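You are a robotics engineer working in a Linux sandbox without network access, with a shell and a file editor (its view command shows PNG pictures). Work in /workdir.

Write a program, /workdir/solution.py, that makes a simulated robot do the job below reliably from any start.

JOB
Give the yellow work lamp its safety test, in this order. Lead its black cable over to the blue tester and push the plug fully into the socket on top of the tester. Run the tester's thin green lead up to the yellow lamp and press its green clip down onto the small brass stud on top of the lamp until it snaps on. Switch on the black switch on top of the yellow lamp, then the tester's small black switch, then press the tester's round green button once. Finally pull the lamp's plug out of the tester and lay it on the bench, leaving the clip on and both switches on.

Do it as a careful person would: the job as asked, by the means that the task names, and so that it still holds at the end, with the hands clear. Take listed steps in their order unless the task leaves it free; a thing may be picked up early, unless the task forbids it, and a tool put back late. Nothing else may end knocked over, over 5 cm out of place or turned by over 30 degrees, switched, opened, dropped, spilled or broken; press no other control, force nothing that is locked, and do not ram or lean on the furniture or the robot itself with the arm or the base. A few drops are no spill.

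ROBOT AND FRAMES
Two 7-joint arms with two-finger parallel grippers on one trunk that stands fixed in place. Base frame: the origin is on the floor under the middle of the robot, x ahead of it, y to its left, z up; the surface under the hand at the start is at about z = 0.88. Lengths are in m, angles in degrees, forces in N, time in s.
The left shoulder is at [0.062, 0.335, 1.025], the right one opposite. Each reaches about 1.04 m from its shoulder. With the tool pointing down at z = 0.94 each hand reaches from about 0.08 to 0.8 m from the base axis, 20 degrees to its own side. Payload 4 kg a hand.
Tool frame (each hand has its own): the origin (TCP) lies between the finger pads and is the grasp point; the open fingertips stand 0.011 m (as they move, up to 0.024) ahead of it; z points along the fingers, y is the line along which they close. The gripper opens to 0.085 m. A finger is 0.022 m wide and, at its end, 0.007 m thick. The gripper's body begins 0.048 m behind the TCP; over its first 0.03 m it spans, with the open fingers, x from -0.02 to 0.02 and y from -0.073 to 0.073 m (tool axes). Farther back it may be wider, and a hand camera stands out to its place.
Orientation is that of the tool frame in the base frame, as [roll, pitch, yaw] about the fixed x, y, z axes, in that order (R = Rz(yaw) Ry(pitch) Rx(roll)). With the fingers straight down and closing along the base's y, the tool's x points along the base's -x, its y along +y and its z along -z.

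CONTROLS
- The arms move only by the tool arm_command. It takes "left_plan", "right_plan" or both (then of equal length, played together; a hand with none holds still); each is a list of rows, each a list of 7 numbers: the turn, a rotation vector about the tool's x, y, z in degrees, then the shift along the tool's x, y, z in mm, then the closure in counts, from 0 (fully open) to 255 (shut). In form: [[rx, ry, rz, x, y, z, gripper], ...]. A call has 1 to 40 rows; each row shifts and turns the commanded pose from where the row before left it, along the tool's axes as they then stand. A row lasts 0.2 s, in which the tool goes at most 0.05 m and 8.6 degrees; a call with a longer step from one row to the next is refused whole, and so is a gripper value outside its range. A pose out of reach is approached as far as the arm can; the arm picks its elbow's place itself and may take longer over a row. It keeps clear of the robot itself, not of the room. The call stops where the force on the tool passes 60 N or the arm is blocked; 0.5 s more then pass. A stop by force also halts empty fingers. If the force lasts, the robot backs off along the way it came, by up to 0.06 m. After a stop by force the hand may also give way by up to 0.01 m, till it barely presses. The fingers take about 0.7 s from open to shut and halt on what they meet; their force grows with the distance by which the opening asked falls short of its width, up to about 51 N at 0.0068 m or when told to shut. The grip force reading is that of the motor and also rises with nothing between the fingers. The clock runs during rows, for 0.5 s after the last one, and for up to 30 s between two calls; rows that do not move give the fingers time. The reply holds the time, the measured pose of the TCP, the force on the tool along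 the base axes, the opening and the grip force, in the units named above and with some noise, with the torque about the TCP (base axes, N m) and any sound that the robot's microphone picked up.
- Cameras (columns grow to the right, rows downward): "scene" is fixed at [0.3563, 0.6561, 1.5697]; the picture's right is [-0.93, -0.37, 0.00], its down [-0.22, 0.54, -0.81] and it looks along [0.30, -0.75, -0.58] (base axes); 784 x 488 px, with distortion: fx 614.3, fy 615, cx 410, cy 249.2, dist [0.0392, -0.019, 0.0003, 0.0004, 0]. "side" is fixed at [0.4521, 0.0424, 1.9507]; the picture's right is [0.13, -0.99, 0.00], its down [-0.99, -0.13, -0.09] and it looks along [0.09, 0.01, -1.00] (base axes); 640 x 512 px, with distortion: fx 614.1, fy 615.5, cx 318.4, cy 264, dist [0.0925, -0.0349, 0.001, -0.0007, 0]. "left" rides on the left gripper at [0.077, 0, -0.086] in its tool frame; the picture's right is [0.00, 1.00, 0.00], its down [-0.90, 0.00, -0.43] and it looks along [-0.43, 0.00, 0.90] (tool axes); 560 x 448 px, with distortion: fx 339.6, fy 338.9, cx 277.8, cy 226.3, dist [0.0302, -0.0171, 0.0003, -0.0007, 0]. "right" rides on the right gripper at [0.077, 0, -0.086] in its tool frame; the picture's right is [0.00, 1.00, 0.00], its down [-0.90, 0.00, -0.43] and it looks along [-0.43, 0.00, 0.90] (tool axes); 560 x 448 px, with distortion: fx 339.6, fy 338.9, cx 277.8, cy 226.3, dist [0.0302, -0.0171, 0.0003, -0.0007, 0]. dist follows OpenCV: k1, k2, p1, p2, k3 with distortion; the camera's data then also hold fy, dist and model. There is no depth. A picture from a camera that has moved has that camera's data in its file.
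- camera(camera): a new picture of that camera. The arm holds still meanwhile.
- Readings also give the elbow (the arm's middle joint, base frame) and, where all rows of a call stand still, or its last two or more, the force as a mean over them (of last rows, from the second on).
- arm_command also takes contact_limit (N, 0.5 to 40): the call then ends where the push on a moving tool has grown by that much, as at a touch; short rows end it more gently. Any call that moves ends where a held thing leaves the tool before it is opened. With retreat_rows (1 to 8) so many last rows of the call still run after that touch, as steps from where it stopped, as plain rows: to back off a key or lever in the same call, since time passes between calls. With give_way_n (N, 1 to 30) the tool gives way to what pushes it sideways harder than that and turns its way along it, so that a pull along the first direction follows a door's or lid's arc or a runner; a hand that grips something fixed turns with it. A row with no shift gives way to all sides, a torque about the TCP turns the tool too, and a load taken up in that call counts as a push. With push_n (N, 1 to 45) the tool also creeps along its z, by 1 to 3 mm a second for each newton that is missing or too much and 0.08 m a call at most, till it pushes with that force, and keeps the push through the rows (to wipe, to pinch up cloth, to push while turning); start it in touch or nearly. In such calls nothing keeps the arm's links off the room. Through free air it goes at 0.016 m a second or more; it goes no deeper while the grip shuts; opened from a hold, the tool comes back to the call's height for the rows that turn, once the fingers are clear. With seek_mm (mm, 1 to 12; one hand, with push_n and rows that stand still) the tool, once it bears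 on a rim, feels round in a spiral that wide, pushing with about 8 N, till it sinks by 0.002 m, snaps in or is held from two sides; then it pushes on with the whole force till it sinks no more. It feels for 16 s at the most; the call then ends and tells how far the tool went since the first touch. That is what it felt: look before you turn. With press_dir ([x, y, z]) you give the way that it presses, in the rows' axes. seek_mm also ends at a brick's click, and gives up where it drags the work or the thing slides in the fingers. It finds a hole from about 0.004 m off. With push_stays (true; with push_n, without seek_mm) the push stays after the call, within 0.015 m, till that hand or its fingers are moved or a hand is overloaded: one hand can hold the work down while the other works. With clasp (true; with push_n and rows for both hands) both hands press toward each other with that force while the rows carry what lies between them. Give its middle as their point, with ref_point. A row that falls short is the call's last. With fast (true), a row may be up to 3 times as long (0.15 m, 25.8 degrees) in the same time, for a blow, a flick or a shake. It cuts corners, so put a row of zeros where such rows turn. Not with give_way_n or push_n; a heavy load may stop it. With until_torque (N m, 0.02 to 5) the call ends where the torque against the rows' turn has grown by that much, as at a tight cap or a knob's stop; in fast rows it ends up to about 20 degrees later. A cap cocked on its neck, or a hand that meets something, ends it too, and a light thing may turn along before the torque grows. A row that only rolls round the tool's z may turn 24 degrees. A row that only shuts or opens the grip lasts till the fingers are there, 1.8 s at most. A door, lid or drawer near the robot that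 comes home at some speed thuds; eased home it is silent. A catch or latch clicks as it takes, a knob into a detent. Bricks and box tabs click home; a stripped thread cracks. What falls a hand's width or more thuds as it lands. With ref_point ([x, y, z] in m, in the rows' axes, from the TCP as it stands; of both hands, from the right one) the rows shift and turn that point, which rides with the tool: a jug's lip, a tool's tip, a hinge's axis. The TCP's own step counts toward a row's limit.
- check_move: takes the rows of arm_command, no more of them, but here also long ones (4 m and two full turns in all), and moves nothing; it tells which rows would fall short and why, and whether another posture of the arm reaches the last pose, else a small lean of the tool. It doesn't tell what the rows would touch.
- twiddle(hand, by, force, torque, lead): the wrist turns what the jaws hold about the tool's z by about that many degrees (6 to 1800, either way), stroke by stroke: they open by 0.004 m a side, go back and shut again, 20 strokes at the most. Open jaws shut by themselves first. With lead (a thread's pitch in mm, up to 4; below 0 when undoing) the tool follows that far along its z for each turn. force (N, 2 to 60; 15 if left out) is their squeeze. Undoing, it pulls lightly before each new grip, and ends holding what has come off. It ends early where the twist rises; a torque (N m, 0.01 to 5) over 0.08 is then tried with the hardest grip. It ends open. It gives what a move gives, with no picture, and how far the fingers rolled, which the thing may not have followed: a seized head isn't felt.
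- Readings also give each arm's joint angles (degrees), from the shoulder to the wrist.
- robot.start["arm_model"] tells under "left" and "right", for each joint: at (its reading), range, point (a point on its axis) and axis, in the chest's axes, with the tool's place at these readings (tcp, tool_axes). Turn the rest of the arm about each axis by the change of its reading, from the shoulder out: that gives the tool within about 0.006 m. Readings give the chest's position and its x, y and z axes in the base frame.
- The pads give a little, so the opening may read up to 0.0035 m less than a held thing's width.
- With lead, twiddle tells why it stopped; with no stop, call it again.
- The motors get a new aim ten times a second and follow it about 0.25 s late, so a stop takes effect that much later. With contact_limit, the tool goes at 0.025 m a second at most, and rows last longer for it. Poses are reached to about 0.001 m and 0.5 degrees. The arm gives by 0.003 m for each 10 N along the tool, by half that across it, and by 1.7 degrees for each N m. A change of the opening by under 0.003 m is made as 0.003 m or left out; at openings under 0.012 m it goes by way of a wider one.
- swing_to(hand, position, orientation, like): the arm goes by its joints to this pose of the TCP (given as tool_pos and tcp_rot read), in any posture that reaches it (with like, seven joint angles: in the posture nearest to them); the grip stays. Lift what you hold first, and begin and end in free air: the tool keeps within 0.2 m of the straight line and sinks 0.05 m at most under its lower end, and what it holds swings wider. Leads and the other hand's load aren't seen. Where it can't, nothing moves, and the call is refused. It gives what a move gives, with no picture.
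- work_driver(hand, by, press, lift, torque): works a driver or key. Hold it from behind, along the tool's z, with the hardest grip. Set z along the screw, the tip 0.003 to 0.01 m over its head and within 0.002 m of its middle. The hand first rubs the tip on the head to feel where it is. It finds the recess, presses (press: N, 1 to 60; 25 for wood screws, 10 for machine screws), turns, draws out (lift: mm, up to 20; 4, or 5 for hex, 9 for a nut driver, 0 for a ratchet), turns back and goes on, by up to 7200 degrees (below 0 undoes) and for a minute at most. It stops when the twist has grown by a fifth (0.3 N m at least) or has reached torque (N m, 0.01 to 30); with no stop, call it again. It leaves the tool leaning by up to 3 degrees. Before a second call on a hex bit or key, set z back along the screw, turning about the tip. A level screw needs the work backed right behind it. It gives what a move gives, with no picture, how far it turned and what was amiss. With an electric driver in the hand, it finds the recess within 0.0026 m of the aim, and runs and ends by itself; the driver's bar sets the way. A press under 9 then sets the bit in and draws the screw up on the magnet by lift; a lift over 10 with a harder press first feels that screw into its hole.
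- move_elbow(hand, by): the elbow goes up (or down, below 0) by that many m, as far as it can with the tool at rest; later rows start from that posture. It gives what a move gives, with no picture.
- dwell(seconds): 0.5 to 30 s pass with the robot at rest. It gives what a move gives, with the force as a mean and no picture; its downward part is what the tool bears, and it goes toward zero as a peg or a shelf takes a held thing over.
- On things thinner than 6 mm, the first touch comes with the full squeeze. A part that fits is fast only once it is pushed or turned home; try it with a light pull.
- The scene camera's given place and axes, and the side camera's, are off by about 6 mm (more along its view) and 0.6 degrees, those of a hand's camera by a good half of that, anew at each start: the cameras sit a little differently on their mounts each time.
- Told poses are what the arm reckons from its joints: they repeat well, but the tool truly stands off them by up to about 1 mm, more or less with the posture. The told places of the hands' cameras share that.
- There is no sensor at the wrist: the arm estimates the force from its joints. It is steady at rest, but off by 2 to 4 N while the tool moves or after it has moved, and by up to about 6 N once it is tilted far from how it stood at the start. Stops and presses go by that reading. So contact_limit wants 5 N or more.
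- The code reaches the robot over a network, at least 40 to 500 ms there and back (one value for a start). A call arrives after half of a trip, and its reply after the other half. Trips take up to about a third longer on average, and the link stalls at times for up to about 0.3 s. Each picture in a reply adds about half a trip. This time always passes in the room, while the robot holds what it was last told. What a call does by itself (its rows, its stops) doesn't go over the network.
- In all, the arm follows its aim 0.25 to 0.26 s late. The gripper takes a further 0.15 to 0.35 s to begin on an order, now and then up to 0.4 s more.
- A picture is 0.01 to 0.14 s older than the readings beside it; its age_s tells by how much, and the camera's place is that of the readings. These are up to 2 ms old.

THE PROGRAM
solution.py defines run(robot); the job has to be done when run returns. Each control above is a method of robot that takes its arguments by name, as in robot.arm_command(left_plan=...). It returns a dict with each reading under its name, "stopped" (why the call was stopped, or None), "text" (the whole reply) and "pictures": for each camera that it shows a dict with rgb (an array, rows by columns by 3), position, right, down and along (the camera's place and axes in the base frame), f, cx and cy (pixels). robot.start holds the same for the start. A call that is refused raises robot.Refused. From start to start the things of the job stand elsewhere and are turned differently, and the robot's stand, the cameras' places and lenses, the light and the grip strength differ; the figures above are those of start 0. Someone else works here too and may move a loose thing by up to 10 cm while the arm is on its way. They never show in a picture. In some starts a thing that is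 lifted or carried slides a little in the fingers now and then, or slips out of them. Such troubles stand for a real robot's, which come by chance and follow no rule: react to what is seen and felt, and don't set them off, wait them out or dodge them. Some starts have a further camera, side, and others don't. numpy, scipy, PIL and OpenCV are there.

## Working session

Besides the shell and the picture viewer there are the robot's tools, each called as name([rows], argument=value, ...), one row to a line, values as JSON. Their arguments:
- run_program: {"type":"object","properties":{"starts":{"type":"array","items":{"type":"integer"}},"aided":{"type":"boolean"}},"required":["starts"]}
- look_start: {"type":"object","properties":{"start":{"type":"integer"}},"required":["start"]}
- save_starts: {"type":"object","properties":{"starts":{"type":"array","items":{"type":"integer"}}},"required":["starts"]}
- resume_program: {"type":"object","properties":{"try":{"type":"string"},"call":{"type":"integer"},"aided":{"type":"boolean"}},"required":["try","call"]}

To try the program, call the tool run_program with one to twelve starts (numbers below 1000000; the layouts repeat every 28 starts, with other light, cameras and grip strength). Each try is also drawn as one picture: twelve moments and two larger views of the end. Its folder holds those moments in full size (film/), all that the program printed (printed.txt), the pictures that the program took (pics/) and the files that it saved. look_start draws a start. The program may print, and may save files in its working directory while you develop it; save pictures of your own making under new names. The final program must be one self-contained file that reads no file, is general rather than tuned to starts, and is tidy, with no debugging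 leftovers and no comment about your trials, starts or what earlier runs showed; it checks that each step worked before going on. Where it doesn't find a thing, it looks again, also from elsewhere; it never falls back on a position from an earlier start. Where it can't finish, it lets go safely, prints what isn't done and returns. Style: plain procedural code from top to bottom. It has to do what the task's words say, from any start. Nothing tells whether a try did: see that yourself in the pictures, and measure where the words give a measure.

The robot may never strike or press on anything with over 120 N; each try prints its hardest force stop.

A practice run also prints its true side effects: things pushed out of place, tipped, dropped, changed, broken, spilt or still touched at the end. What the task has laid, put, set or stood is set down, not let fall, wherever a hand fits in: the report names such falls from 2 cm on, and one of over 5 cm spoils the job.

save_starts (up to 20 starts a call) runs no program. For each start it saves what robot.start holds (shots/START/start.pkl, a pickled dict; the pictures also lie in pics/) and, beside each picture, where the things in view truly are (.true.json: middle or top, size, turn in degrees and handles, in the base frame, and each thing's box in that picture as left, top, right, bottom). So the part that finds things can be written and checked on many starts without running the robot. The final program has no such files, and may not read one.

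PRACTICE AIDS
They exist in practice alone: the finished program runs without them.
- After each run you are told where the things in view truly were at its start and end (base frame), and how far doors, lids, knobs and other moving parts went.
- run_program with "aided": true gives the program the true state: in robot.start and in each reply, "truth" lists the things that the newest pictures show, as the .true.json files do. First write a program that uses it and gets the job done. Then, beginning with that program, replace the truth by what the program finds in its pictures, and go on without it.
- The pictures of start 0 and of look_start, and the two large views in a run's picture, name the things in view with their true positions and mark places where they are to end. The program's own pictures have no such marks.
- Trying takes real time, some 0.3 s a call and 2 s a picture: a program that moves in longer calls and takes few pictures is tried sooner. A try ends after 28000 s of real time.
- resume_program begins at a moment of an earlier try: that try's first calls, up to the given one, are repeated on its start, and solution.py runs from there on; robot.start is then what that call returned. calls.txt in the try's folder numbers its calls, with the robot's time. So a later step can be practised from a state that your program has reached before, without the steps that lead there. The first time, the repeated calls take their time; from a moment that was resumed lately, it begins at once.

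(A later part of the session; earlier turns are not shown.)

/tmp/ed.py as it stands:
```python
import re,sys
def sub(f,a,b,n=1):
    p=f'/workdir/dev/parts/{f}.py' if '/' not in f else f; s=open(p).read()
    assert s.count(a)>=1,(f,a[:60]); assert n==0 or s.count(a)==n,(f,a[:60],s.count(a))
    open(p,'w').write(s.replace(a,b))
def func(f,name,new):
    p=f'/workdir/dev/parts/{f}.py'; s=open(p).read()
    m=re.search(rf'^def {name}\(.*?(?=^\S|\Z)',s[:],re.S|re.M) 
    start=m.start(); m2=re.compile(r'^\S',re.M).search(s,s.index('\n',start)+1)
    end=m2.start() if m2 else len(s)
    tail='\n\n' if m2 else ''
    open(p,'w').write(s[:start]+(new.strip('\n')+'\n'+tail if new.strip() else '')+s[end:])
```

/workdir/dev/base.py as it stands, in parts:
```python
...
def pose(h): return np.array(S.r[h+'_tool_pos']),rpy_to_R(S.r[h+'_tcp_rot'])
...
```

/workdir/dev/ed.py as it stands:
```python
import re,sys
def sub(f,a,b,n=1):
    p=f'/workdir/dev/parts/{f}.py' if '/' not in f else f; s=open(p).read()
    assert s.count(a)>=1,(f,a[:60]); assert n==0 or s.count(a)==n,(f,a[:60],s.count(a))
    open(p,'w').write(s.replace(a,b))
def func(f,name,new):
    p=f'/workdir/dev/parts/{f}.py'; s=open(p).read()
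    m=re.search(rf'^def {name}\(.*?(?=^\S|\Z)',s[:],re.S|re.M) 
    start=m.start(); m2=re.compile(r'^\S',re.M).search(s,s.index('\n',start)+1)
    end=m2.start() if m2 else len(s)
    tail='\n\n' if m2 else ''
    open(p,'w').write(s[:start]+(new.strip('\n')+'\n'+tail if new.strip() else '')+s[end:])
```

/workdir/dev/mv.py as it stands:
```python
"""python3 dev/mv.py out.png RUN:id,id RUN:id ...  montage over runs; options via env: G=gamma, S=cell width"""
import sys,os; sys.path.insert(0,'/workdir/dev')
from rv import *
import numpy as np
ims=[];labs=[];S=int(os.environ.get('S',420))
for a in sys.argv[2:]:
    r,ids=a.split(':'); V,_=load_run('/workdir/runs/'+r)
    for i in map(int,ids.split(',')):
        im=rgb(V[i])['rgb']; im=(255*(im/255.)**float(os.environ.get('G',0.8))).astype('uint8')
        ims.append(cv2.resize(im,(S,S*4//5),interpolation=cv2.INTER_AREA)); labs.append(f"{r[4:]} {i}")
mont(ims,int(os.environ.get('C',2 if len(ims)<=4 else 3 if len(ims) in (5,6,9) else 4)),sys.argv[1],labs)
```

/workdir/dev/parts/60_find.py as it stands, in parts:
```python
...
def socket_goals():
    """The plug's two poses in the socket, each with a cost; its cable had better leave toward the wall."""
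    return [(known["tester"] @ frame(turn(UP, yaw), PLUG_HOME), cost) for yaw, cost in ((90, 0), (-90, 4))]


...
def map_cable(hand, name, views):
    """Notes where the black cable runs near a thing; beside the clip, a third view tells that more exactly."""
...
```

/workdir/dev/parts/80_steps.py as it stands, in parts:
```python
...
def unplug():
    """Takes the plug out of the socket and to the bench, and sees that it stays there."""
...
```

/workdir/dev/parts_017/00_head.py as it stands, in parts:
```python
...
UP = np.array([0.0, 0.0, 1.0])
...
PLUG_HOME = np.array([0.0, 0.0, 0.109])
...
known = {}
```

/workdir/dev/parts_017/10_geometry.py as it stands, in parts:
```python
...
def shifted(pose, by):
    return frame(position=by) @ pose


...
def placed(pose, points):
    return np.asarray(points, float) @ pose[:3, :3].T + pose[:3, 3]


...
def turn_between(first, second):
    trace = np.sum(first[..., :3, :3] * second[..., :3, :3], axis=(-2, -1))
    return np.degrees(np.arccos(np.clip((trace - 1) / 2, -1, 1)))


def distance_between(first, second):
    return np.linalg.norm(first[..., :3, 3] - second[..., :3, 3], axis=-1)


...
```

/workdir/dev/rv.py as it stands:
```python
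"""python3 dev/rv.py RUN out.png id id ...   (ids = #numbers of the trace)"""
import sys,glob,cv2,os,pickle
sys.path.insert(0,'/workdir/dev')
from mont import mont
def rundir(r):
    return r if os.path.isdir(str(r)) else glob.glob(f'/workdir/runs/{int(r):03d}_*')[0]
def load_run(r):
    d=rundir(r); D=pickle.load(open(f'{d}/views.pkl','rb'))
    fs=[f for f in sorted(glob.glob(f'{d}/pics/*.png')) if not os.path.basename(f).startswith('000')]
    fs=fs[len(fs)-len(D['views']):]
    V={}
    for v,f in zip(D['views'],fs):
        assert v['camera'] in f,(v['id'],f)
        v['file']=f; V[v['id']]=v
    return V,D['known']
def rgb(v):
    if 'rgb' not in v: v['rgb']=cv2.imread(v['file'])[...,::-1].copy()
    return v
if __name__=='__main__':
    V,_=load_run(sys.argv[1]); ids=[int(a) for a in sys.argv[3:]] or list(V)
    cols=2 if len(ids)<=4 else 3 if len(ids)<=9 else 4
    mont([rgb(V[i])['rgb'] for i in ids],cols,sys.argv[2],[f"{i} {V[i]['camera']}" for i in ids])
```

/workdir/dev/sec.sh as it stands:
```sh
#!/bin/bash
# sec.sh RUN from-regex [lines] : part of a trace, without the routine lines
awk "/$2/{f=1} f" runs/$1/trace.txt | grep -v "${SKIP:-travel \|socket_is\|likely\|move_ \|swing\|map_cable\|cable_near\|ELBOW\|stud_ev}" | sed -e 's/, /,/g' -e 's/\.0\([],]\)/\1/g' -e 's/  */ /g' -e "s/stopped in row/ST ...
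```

```bash
cd /workdir; SKIP="socket_is\|likely\|move_ \|swing\|map_cable\|cable_near\|ELBOW\|stud_ev\|plan_carry\|travel" W=170 dev/sec.sh 028_start35 " unplug$" 62; grep -n "pic" runs/028_start35/trace.txt | awk '$2>300' | awk '{print $3,$5}' | tr '\n' ' ' | cut -c1-400
```

```text
 366.0 unplug
 366.0 take_hold plug ()
 370.1 #167 arm_c R 5 [537.1,-194.8,1054.6] [179.9,-10,0.2] F [0.1,-0.2,-1.3] w 0.0 
 378.7 close_on right plug [[-0,-2.2,12.5] [180,-10,90]] 0.036
 378.7 #173 pic right plug [0.55,-0.195,0.979] y-90.0 t0 lamp [0.55,0.272,0.967] y169.0 t0 clip [0.511,0.28,1.071] y-86.0 t0
 378.7 spread_cable right plug [[547,-194.1,1001.4] [179.9,-10,0.2]] 0.036
 381.4 #174 arm_c R 7 {'contact_limit': 6} [542.2,-193.8,1030.9] [179.9,-9.7,0.1] F [0,-0.6,0.3] w 0.0 
 383.1 #175 arm_c R 1 [541.7,-194.2,1030.9] [-180,-10,0.1] F [1.1,-1.5,-0.1] w 0.0581 
 383.1 spread_cable -> None
 385.5 #176 arm_c R 8 {'contact_limit': 12} [546.8,-194.3,1001.4] [-180,-10,0] F [0.8,-0.4,1.8] w 0.0581 
 391.3 #177 arm_c R 1 [547,-193,1002.8] [-179.9,-10.1,0.2] F [0.8,0.7,2.1] w 0.0391 
 393.1 #178 arm_c R 1 [546.8,-193.1,1002.9] [-179.7,-10.1,0.2] F [-0.1,-0.4,-1.5] w 0.0585 
 395.2 #179 arm_c R 6 [539.5,-194.3,1060.8] [-179.8,-10.1,0.2] F [0,-0.6,-1.9] w 0.0585 
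 395.2 close_on -> False
 395.2 take_hold -> None cpu 2.0
 395.2 find_loose plug
 397.2 #180 arm_c R 4 [506,-194.8,1081.3] [-179.9,-20.1,-0.1] F [-0.3,-1.4,-0.9] w 0.0851 
 399.1 #182 pic right plug [0.55,-0.195,0.979] y-90.0 t0 lamp [0.55,0.272,0.967] y169.0 t0 clip [0.511,0.28,1.071] y-86.0 t0
 403.4 #183 arm_c R 13 [525.1,-104.7,1032] [179.8,-60,-74.9] F [-0.5,-0.1,0.2] w 0.0851 
 406.3 #185 pic right plug [0.55,-0.195,0.979] y-90.0 t0 lamp [0.55,0.272,0.967] y169.0 t0 clip [0.511,0.28,1.071] y-86.0 t0
 406.3 pose_in (v182,v185) plug [0.55,-0.19,0.989] -> ([[550.1,-193.8,988.4] [2.9,9.6,-87.5]],0.566) cpu 1.1
 406.3 find_loose -> True cpu 2.5
 406.3 take_hold plug ()
 413.3 #186 arm_c R 13 [524,-206.2,1051.1] [-169.6,-22.6,-1.5] F [-1,-0.8,-0.1] w 0.0 
 420.5 close_on right plug [[-0,-4.9,13.4] [180,-20,90]] 0.036
 420.5 #191 pic right plug [0.55,-0.195,0.979] y-90.0 t0 lamp [0.55,0.272,0.967] y169.0 t0 clip [0.511,0.28,1.071] y-86.0 t0
 420.5 spread_cable right plug [[544.6,-196.2,1001.4] [-169.6,-22.6,-1.6]] 0.036
 422.9 #192 arm_c R 6 {'contact_limit': 6} [531.6,-201.8,1030.2] [-169.7,-22.6,-1.6] F [-0.8,0,0.7] w 0.0 
 424.6 #193 arm_c R 1 [532.1,-201.3,1030.8] [-169.6,-22.6,-1.6] F [0,-1.8,-0.4] w 0.0589 
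 424.6 spread_cable -> None
 427.0 #194 arm_c R 8 {'contact_limit': 12} [544.7,-196,1001.4] [-169.7,-22.6,-1.6] F [-0.2,-0.6,1.4] w 0.0589 
 432.8 #195 arm_c R 1 [544.7,-196.7,1002.8] [-169.6,-22.8,-1.4] F [-0.9,-1.3,2.5] w 0.0395 
 434.2 #196 arm_c R 1 [544.4,-196.5,1001.4] [-169.7,-22.8,-1.3] F [-1.4,-0.9,0.7] w 0.0585 
 436.1 #197 arm_c R 6 [527.3,-204.2,1057] [-169.6,-22.8,-1.3] F [0,-0.6,-1.6] w 0.0585 
 436.1 close_on -> False
 436.1 take_hold -> None cpu 1.5
 436.1 find_loose plug
 438.1 #198 arm_c R 4 [506.8,-194,1081.2] [180,-20,0.1] F [-0.6,-0.9,-2.3] w 0.0851 
 438.1 #199 pic right plug [0.55,-0.195,0.979] y-90.0 t1 lamp [0.55,0.272,0.967] y169.0 t0 clip [0.511,0.28,1.071] y-86.0 t0
 443.3 #200 arm_c R 14 [526.9,-104.2,1031.3] [-179.9,-60.1,-75.2] F [0.6,0.6,0.6] w 0.0851 
 445.7 #202 pic right plug [0.55,-0.195,0.979] y-90.0 t1 lamp [0.55,0.272,0.967] y169.0 t0 clip [0.511,0.28,1.071] y-86.0 t0
 445.7 pose_in (v199,v202) plug [0.555,-0.19,0.989] -> ([[549.9,-194.5,987.4] [1.4,4,-88.5]],0.625) cpu 1.1
 445.7 find_loose -> True cpu 2.5
 445.7 take_hold plug ()
 455.3 #203 arm_c R 24 [550.2,-252.6,1047.4] [178.3,-43.9,92.7] F [0.1,-1.4,0.6] w 0.0 
 458.8 close_on right plug [[18.8,-0,22.4] [180,-40,180]] 0.040
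 458.8 #206 pic right plug [0.55,-0.195,0.979] y-90.0 t1 lamp [0.55,0.272,0.967] y169.0 t0 clip [0.511,0.28,1.071] y-86.0 t0
 458.8 spread_cable right plug [[549.9,-214.8,1008.4] [178.1,-44,92.7]] 0.040
 461.8 #207 arm_c R 9 {'contact_limit': 6} [549.7,-228.2,1022.4] [178.4,-44.1,92.6] F [-0.3,-0.2,-0.1] w 0.0 
 463.8 #208 arm_c R 1 [549.7,-228.3,1022.4] [178.4,-44.1,92.6] F [-0.3,-0.2,0] w 0.0627 
 463.8 spread_cable -> None
 465.8 #209 arm_c R 6 {'contact_limit': 12} [549.6,-214.8,1008.3] [178.4,-44.1,92.6] F [-1.2,-1.2,-0.6] w 0.0627 
 467.8 #210 arm_c R 1 [549.6,-215,1008.5] [178.4,-44.1,92.5] F [-0.8,-1.7,-0.5] w 0.0407 
 467.8 close_on -> True
 467.8 take_hold -> right cpu 2.1
 467.8 pull_plug right
 470.6 #211 arm_c R 10 [550,-213.8,1032.4] [178.2,-44,92.6] F [-1.6,-0.8,-1.4] w 0.0403 ['heard: pop']
 472.4 #212 arm_c R 5 [550.6,-214,1063.5] [178.2,-44,92.6] F [0.4,-1.3,-1.3] w 0.0403 
 472.4 pull_plug -> True
 472.4 #213 pic right plug [0.551,-0.194,1.033] y-90.0 t0 lamp [0.55,0.272,0.967] y169.0 t0 clip [0.511,0.28,1.071] y-86.0 t0
 472.4 check_hold right plug (v213)
 472.4 fit (v213) [[550.6,-214,1063.5] [178.2,-44,92.6]] (10,6,3..4) -> ([[550.9,-214.4,1063.6] [178.1,-43.9,92.4]],0.637)
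#139 left #143 left #149 left #157 right #160 right #164 right #166 right #173 right #182 right #185 right #191 right #199 right #202 right #206 right #213 right #220 right #222 right #225 scene #226 side #228 left #229 right #231 left #232 right #234 left #235 right #237 left #238 right #243 left #246 left #248 left #250 left #252 left #255 left #260 scene #261 side #263 left #264 right #266 left
```

```bash
cd /workdir; python3 dev/mv.py /tmp/a.png 028_start35:173,185,191,206
```

```text
(no output)
```

View /tmp/a.png

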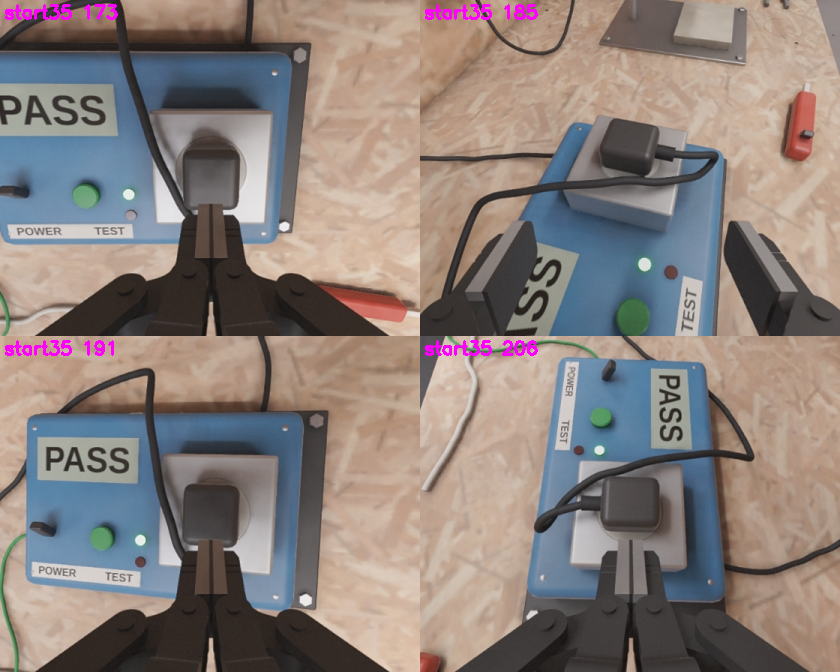

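```bash
cd /workdir; python3 - <<'E'
import sys; sys.path.insert(0,'/workdir/dev')
from ed import sub, func
func('60_find','plug_in_socket','''
def above_home(pose):
    return pose[2, 3] - placed(known["tester"], PLUG_HOME)[2]


def seated(pose):
    """The plug's pose when it is home, the same way round as this one."""
    return min((goal for goal, _ in socket_goals()), key=lambda goal: turn_between(goal, pose))


def plug_in_socket():
    """Whether the plug, as last seen, stands with its pins in the socket."""
    plug = known.get("plug")
    return plug is not None and distance_between(plug, seated(plug)) < 0.017 and turn_between(plug, seated(plug)) < 25
''')
func('80_steps','above_home','')
func('80_steps','seated','')
sub('60_find','''    if name in known:
        map_cable(hand, name, views)
''','''    if name == "plug" and plug_in_socket():
        known[name] = shifted(seated(known[name]), above_home(known[name]) * UP)
    if name in known:
        map_cable(hand, name, views)
''')
sub('80_steps','''            known["plug"] = shifted(seated(known["plug"]), above_home(known["plug"]) * UP)
            unplug()''','''            unplug()''')
E
SKIP="socket_is\|likely\|move_ \|swing\|map_cable\|cable_near\|ELBOW\|stud_ev\|travel\|pic right.*clip" W=210 dev/sec.sh 028_start48 "find_loose plug" 40; python3 dev/mv.py /tmp/a.png 028_start48:21,24,26,38,56,58 018_start20:21,24
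```

```text
 29.9 find_loose plug
 37.2 #18 arm_c L 14 [697.9,151.7,990.4] [180,-19.7,-15.1] F [0.4,-3.2,-2.7] w 0.0852 
 38.7 #20 pic left plug [0.742,0.139,0.898] y-145.0 t70 lamp [0.765,0.007,0.967] y-55.0 t0 clip [0.47,0.07,0.897] y-90.0 t0
 41.7 #21 arm_c L 8 [658.5,118.2,957.2] [-179.9,-49.9,14.8] F [-1.7,-0.4,-0.9] w 0.0852 
 44.0 #23 pic left plug [0.742,0.139,0.898] y-145.0 t70 lamp [0.765,0.007,0.967] y-55.0 t0 clip [0.47,0.07,0.897] y-90.0 t0
 44.0 pose_in (v20,v23) plug [0.74,0.14,0.898] -> ([[735,134.9,900.7] [-0.2,72.9,-144.9]],0.779)
 44.0 find_loose -> True cpu 3.0
 44.0 take_hold plug (([[548.7,-244.6,989.1] [-0,-0,89.9]],0),([[548.7,-244.6,989.1] [0,0,-90.1]],4))
 44.0 plan_carry plug (([[548.7,-244.6,989.1] [-0,-0,89.9]],0),([[548.7,-244.6,989.1] [0,0,-90.1]],4)) -> ((right,[[-8.4,-41.1,15.6] [-148.4,17.2,-79.7]],0.010),(left,[[-11.9,-41.1,12.9] [133.2,-14,104.4]],0.01
 49.6 #24 arm_c L 14 [419.4,360.4,1270] [179.9,-35,-0.1] F [-0.6,-2.2,0] w 0.0852 
 58.8 #26 arm_c R 24 [661.6,155.2,950.5] [135.5,14.5,111.5] F [1.7,0,-0.5] w 0.0328 
 60.4 close_on right plug [[-8.4,-41.1,15.6] [-148.4,17.2,-79.7]] 0.010
 60.4 fit (v28) [[735,134.9,900.7] [-0.2,72.9,-144.9]] (14,8,5..5) -> ([[735.5,132.9,899.7] [1.1,72.5,-143.7]],0.728)
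 63.9 #29 arm_c R 13 {'contact_limit': 12} [701.6,159.1,913.5] [135.7,14.9,111.5] F [-0.3,-1,2.8] w 0.0328 
 65.5 #30 arm_c R 1 [701.8,158.2,911.7] [135.8,14.8,111.5] F [0.6,-0.8,-0.8] w 0.0112 
 65.5 close_on -> True
 65.5 take_hold -> right cpu 2.3
 65.5 insert_plug right
 67.4 #31 arm_c R 6 [680.7,156.8,956.4] [135.7,14.8,111.5] F [0.9,-0.1,-1.3] w 0.0112 
 67.4 lead_round_lamp right [[548.7,-244.6,989.1] [-0,-0,89.9]]
 70.2 #32 arm_c R 9 [614,64.1,996.2] [153,1.8,87.4] F [1.5,0.2,-2.7] w 0.0108 
 70.2 lead_round_lamp -> True
 70.2 insert_plug -> False
 70.2 put_away right plug
 70.2 lay_down right plug
 70.2 best_goal right plug (([[449,45.5,911.3] [0,0,0]],3.792),([[449,45.5,911.3] [0,0,45]],3.089),([[449,45.5,911.3] [0,0,90]],2.667)..60) -> [[698.8,-134.7,911.3] [0,0,45]]
 75.6 #33 arm_c R 21 [722,-170.2,947] [-148.4,17.1,-34.7] F [-1,-0.8,0.5] w 0.0108 
 78.0 #34 arm_c R 17 {'contact_limit': 6} [722.6,-169.2,929.3] [-148.4,17,-34.6] F [-1.7,1.4,1.6] w 0.0108 ['STOP 9 (right hand): the force on the tool changed']
 79.5 #35 arm_c R 1 [723,-170.2,929.6] [-148.4,17,-34.6] F [-0.6,-1.2,0.7] w 0.0336 
 81.4 #36 arm_c R 6 [718,-195.7,980.4] [-148.4,17.1,-34.6] F [1.1,2,-2] w 0.0336 
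 81.4 lay_down -> None cpu 0.5
 81.4 survey
 85.7 #37 arm_c R 15 [420.8,-359.8,1272] [-179.9,-34.8,-0.1] F [-0.6,-0.7,-0.9] w 0.0852 
 87.7 #39 pic scene plug [0.713,-0.147,0.912] y77.0 t117 lamp [0.759,-0.013,0.967] y-40.0 t0
 87.7 #40 pic side plug [0.713,-0.147,0.912] y77.0 t117 lamp [0.759,-0.013,0.967] y-40.0 t0
 91.4 #41 arm_c LR 12 [449.1,229.4,1189.7] [-179.7,-15,79.9] F [0,-0.5,-0.5] w 0.0852 
 91.4 #42 pic left plug [0.713,-0.147,0.912] y77.0 t117 lamp [0.759,-0.013,0.967] y-40.0 t0 clip [0.47,0.07,0.897] y-90.0 t0
 94.9 #44 arm_c LR 12 [449.6,200,1210.6] [180,-9.6,-0.2] F [0.8,-1.1,-1.2] w 0.0852 
 94.9 #45 pic left plug [0.713,-0.147,0.912] y77.0 t117 lamp [0.759,-0.013,0.967] y-40.0 t0 clip [0.47,0.07,0.897] y-90.0 t0
 97.3 #47 arm_c LR 6 [499.9,189.9,1250.2] [-179.8,-35,-30.3] F [0,-2.2,-3.2] w 0.0852 Traceback (most recent call last):
  File "/workdir/dev/mv.py", line 9, in <module>
    im=rgb(V[i])['rgb']; im=(255*(im/255.)**float(os.environ.get('G',0.8))).astype('uint8')
           ~^^^
KeyError: 21
```

View /tmp/a.png

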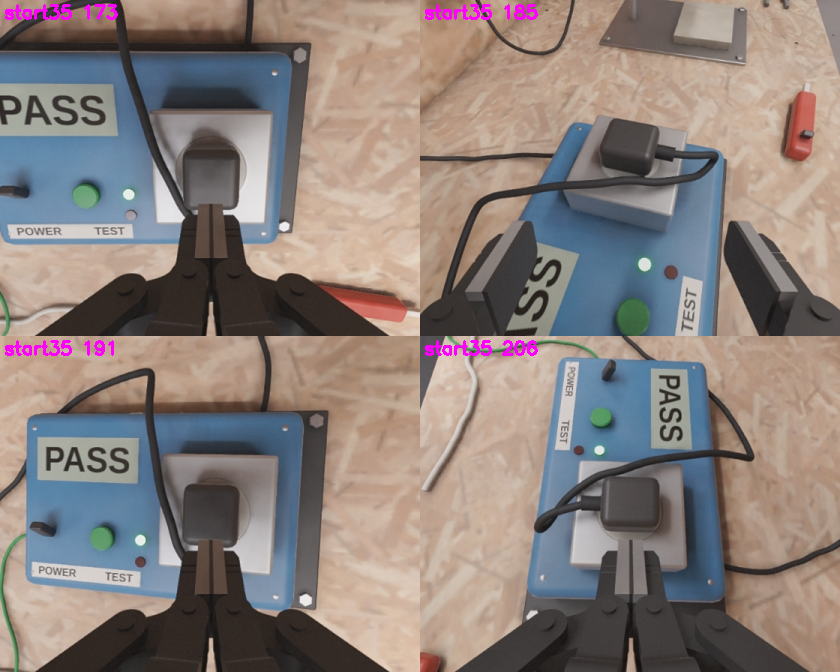

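```bash
cd /workdir; ls dev dev/parts; wc -l dev/parts/*.py; cat dev/build.sh; cat dev/trace.py
```

```text
dev:
base.py
build.sh
cf.py
dbg.py
ed.py
fake.py
feval.py
fset.py
geo.py
grips.py
lg.sh
lib.py
model0.py
mont.py
mv.py
off.py
parts
parts_013
parts_016
parts_017
pm.py
pushes.py
res.sh
rv.py
sec.sh
summ.py
t_ik.py
trace.py
x_base.py
x_collect.py
x_film.py
x_mech.py
x_pull.py
x_push.py
x_tog.py

dev/parts:
00_head.py
10_geometry.py
20_arm.py
30_room.py
40_motion.py
50_camera.py
55_vision.py
60_find.py
70_carry.py
80_steps.py
99_run.py
   66 dev/parts/00_head.py
   97 dev/parts/10_geometry.py
   94 dev/parts/20_arm.py
  120 dev/parts/30_room.py
  221 dev/parts/40_motion.py
   80 dev/parts/50_camera.py
  185 dev/parts/55_vision.py
  359 dev/parts/60_find.py
  265 dev/parts/70_carry.py
  319 dev/parts/80_steps.py
   63 dev/parts/99_run.py
 1869 total
#!/bin/bash
cd /workdir
cat dev/parts/*.py "$@" > solution.py
python3 -m py_compile solution.py && wc -l solution.py


# ---- development tracing
import pickle, time as _time, builtins, traceback
_LINES = []
def _log(*a): _LINES.append(" ".join(map(str, a)))
def print(*a): _log(*a); builtins.print(*a)
LOG = {"views": [], "depth": 0}
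def _short(x):
    if isinstance(x, np.ndarray) and x.shape == (4, 4):
        return f"[{np.round(x[:3, 3] * 1000, 1).tolist()} {np.round(Rotation.from_matrix(x[:3, :3]).as_euler('xyz', degrees=True), 1).tolist()}]"
    if isinstance(x, np.ndarray): return str(np.round(x, 3).tolist()) if x.size < 7 else f"arr{x.shape}"
    if isinstance(x, dict): return f"v{x.get('id')}" if 'rgb' in x else 'dict'
    if isinstance(x, (list, tuple)): return "(" + ",".join(_short(y) for y in x[:3]) + (f"..{len(x)})" if len(x) > 3 else ")")
    if isinstance(x, float): return f"{x:.3f}"
    return 'fn' if callable(x) else str(x)
def _say(*a): _log(f"{known['reading']['time_s']:6.1f}", "  " * LOG["depth"], *a)
def _wrap(name, enter=True):
    f = globals()[name]
    def g(*a, **k):
        if enter: _say(name, *[_short(x) for x in a]); LOG["depth"] += 1
        t = _time.process_time()
        try: r = f(*a, **k)
        finally:
            if enter: LOG["depth"] -= 1
        if not (name == 'fit' and LOG.get('quiet')):
            _say(name, *([] if enter else [_short(x) for x in a if not (isinstance(x, tuple) and len(x) in (3, 6))][:3]), "->", _short(r), *([f"cpu {_time.process_time() - t:.1f}"] if _time.process_time() - t > 0.5 else []))
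        return r
    globals()[name] = g
_pose_in = pose_in
def pose_in(*a):
    LOG['quiet'] = True
    try: return _pose_in(*a)
    finally: LOG['quiet'] = False
for _n in "spread_cable trail_cable check_hold swing_elbow_in close_on still_set pull_plug map_cable survey find_tester find_lamp find_loose check_lamp take_hold lay_down insert_plug push_plug_home snap_clip turn_lever lead_round_lamp switch_on run_test press_on_plug put_away unplug".split(): _wrap(_n)
for _n in "fit pose_in likely_places plan_carry best_goal switch_is_on socket_is_filled clip_is_on stud_evidence cable_near travel".split(): _wrap(_n, False)
_move = move
def move(hand, *poses, **k):
    q = joints(hand)[None]; a = arm_chain(hand, q)[0][0]
    if len(poses) == 3 and 'contact_limit' not in k:
        for p in poses:
            for g in between(a, p, np.arange(1, 16) / 15): q = step_joints(hand, q, g[None], 3)
            a = p
    r = _move(hand, *poses, **k)
    if len(poses) == 3 and 'contact_limit' not in k:
        e = np.linalg.norm(arm_chain(hand, q)[1][0, 3] - arm_chain(hand, joints(hand)[None])[1][0, 3])
        if e > 0.03: _say('ELBOW OFF', round(e, 3), 'predicted', np.round(q[0]).astype(int).tolist())
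    return r
_display = display
def display(hand):
    d = _display(hand); _say('display', round(float(d @ LOG.get('d', d)), 2)); LOG['d'] = d; return d
class _Spy:
    def __init__(self, robot): self.r = robot; self.Refused = robot.Refused; self.start = robot.start; self.n = 0
    def __getattr__(self, name):
        def call(**k):
            self.n += 1
            r = getattr(self.r, name)(**k)
            if name == 'camera':
                LOG['truth'] = r.get('truth', []); return r
            hs = [h for h in HANDS if h + '_plan' in k or k.get('hand') == h] or ['left']; h = hs[0]
            extra = [l[:60] for l in r['text'].split('\n') if l and not l.startswith(('left_', 'right_', 'left joints', 'right joints', 'chest', 'time_s', 'stops so'))]
            _log(f"{r['time_s']:6.1f}", "  " * LOG["depth"], f"#{self.n}", name[:5], ''.join(x[0].upper() for x in hs), len(k.get(h + '_plan', [])), {a: b for a, b in k.items() if a in ('push_n', 'seek_mm', 'contact_limit')} or '',
                  np.round(np.array(r[h + '_tool_pos']) * 1000, 1).tolist(), r[h + '_tcp_rot'], 'q', np.round(r[h + '_joint angles']).astype(int).tolist(), 'F', r[h + '_wrist_force'], 'w', r[h + '_width'], extra or '')
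            return r
        return call
_take_picture = take_picture
def take_picture(camera):
    v = _take_picture(camera); v['id'] = known['robot'].n; v['truth'] = LOG.get('truth'); LOG['views'].append(v)
    ts = [f"{t['name'].split()[-1]} {t['centre']} y{t.get('yaw')} t{t.get('tilt')}" for t in v['truth'] or [] if t['name'] in ('yellow task lamp plug', 'green earth clip', 'yellow task lamp')]
    _say(f"#{v['id']} pic", camera, *(ts if LOG['depth'] != 1 or 'tester' in known else []))
    return v
_run = run
def run(robot):
    try: _run(_Spy(robot))
    finally:
        open('trace.txt', 'w').write("\n".join(_LINES) + "\n")
        keep = lambda v: {k: x for k, x in v.items() if k not in ('black', 'yellow', 'green', 'blue', 'red', 'rgb')}
        pickle.dump({'views': [keep(v) for v in LOG['views']], 'known': {k: x for k, x in known.items() if k not in ('robot', 'survey', 'reading')}}, open('views.pkl', 'wb'))
```

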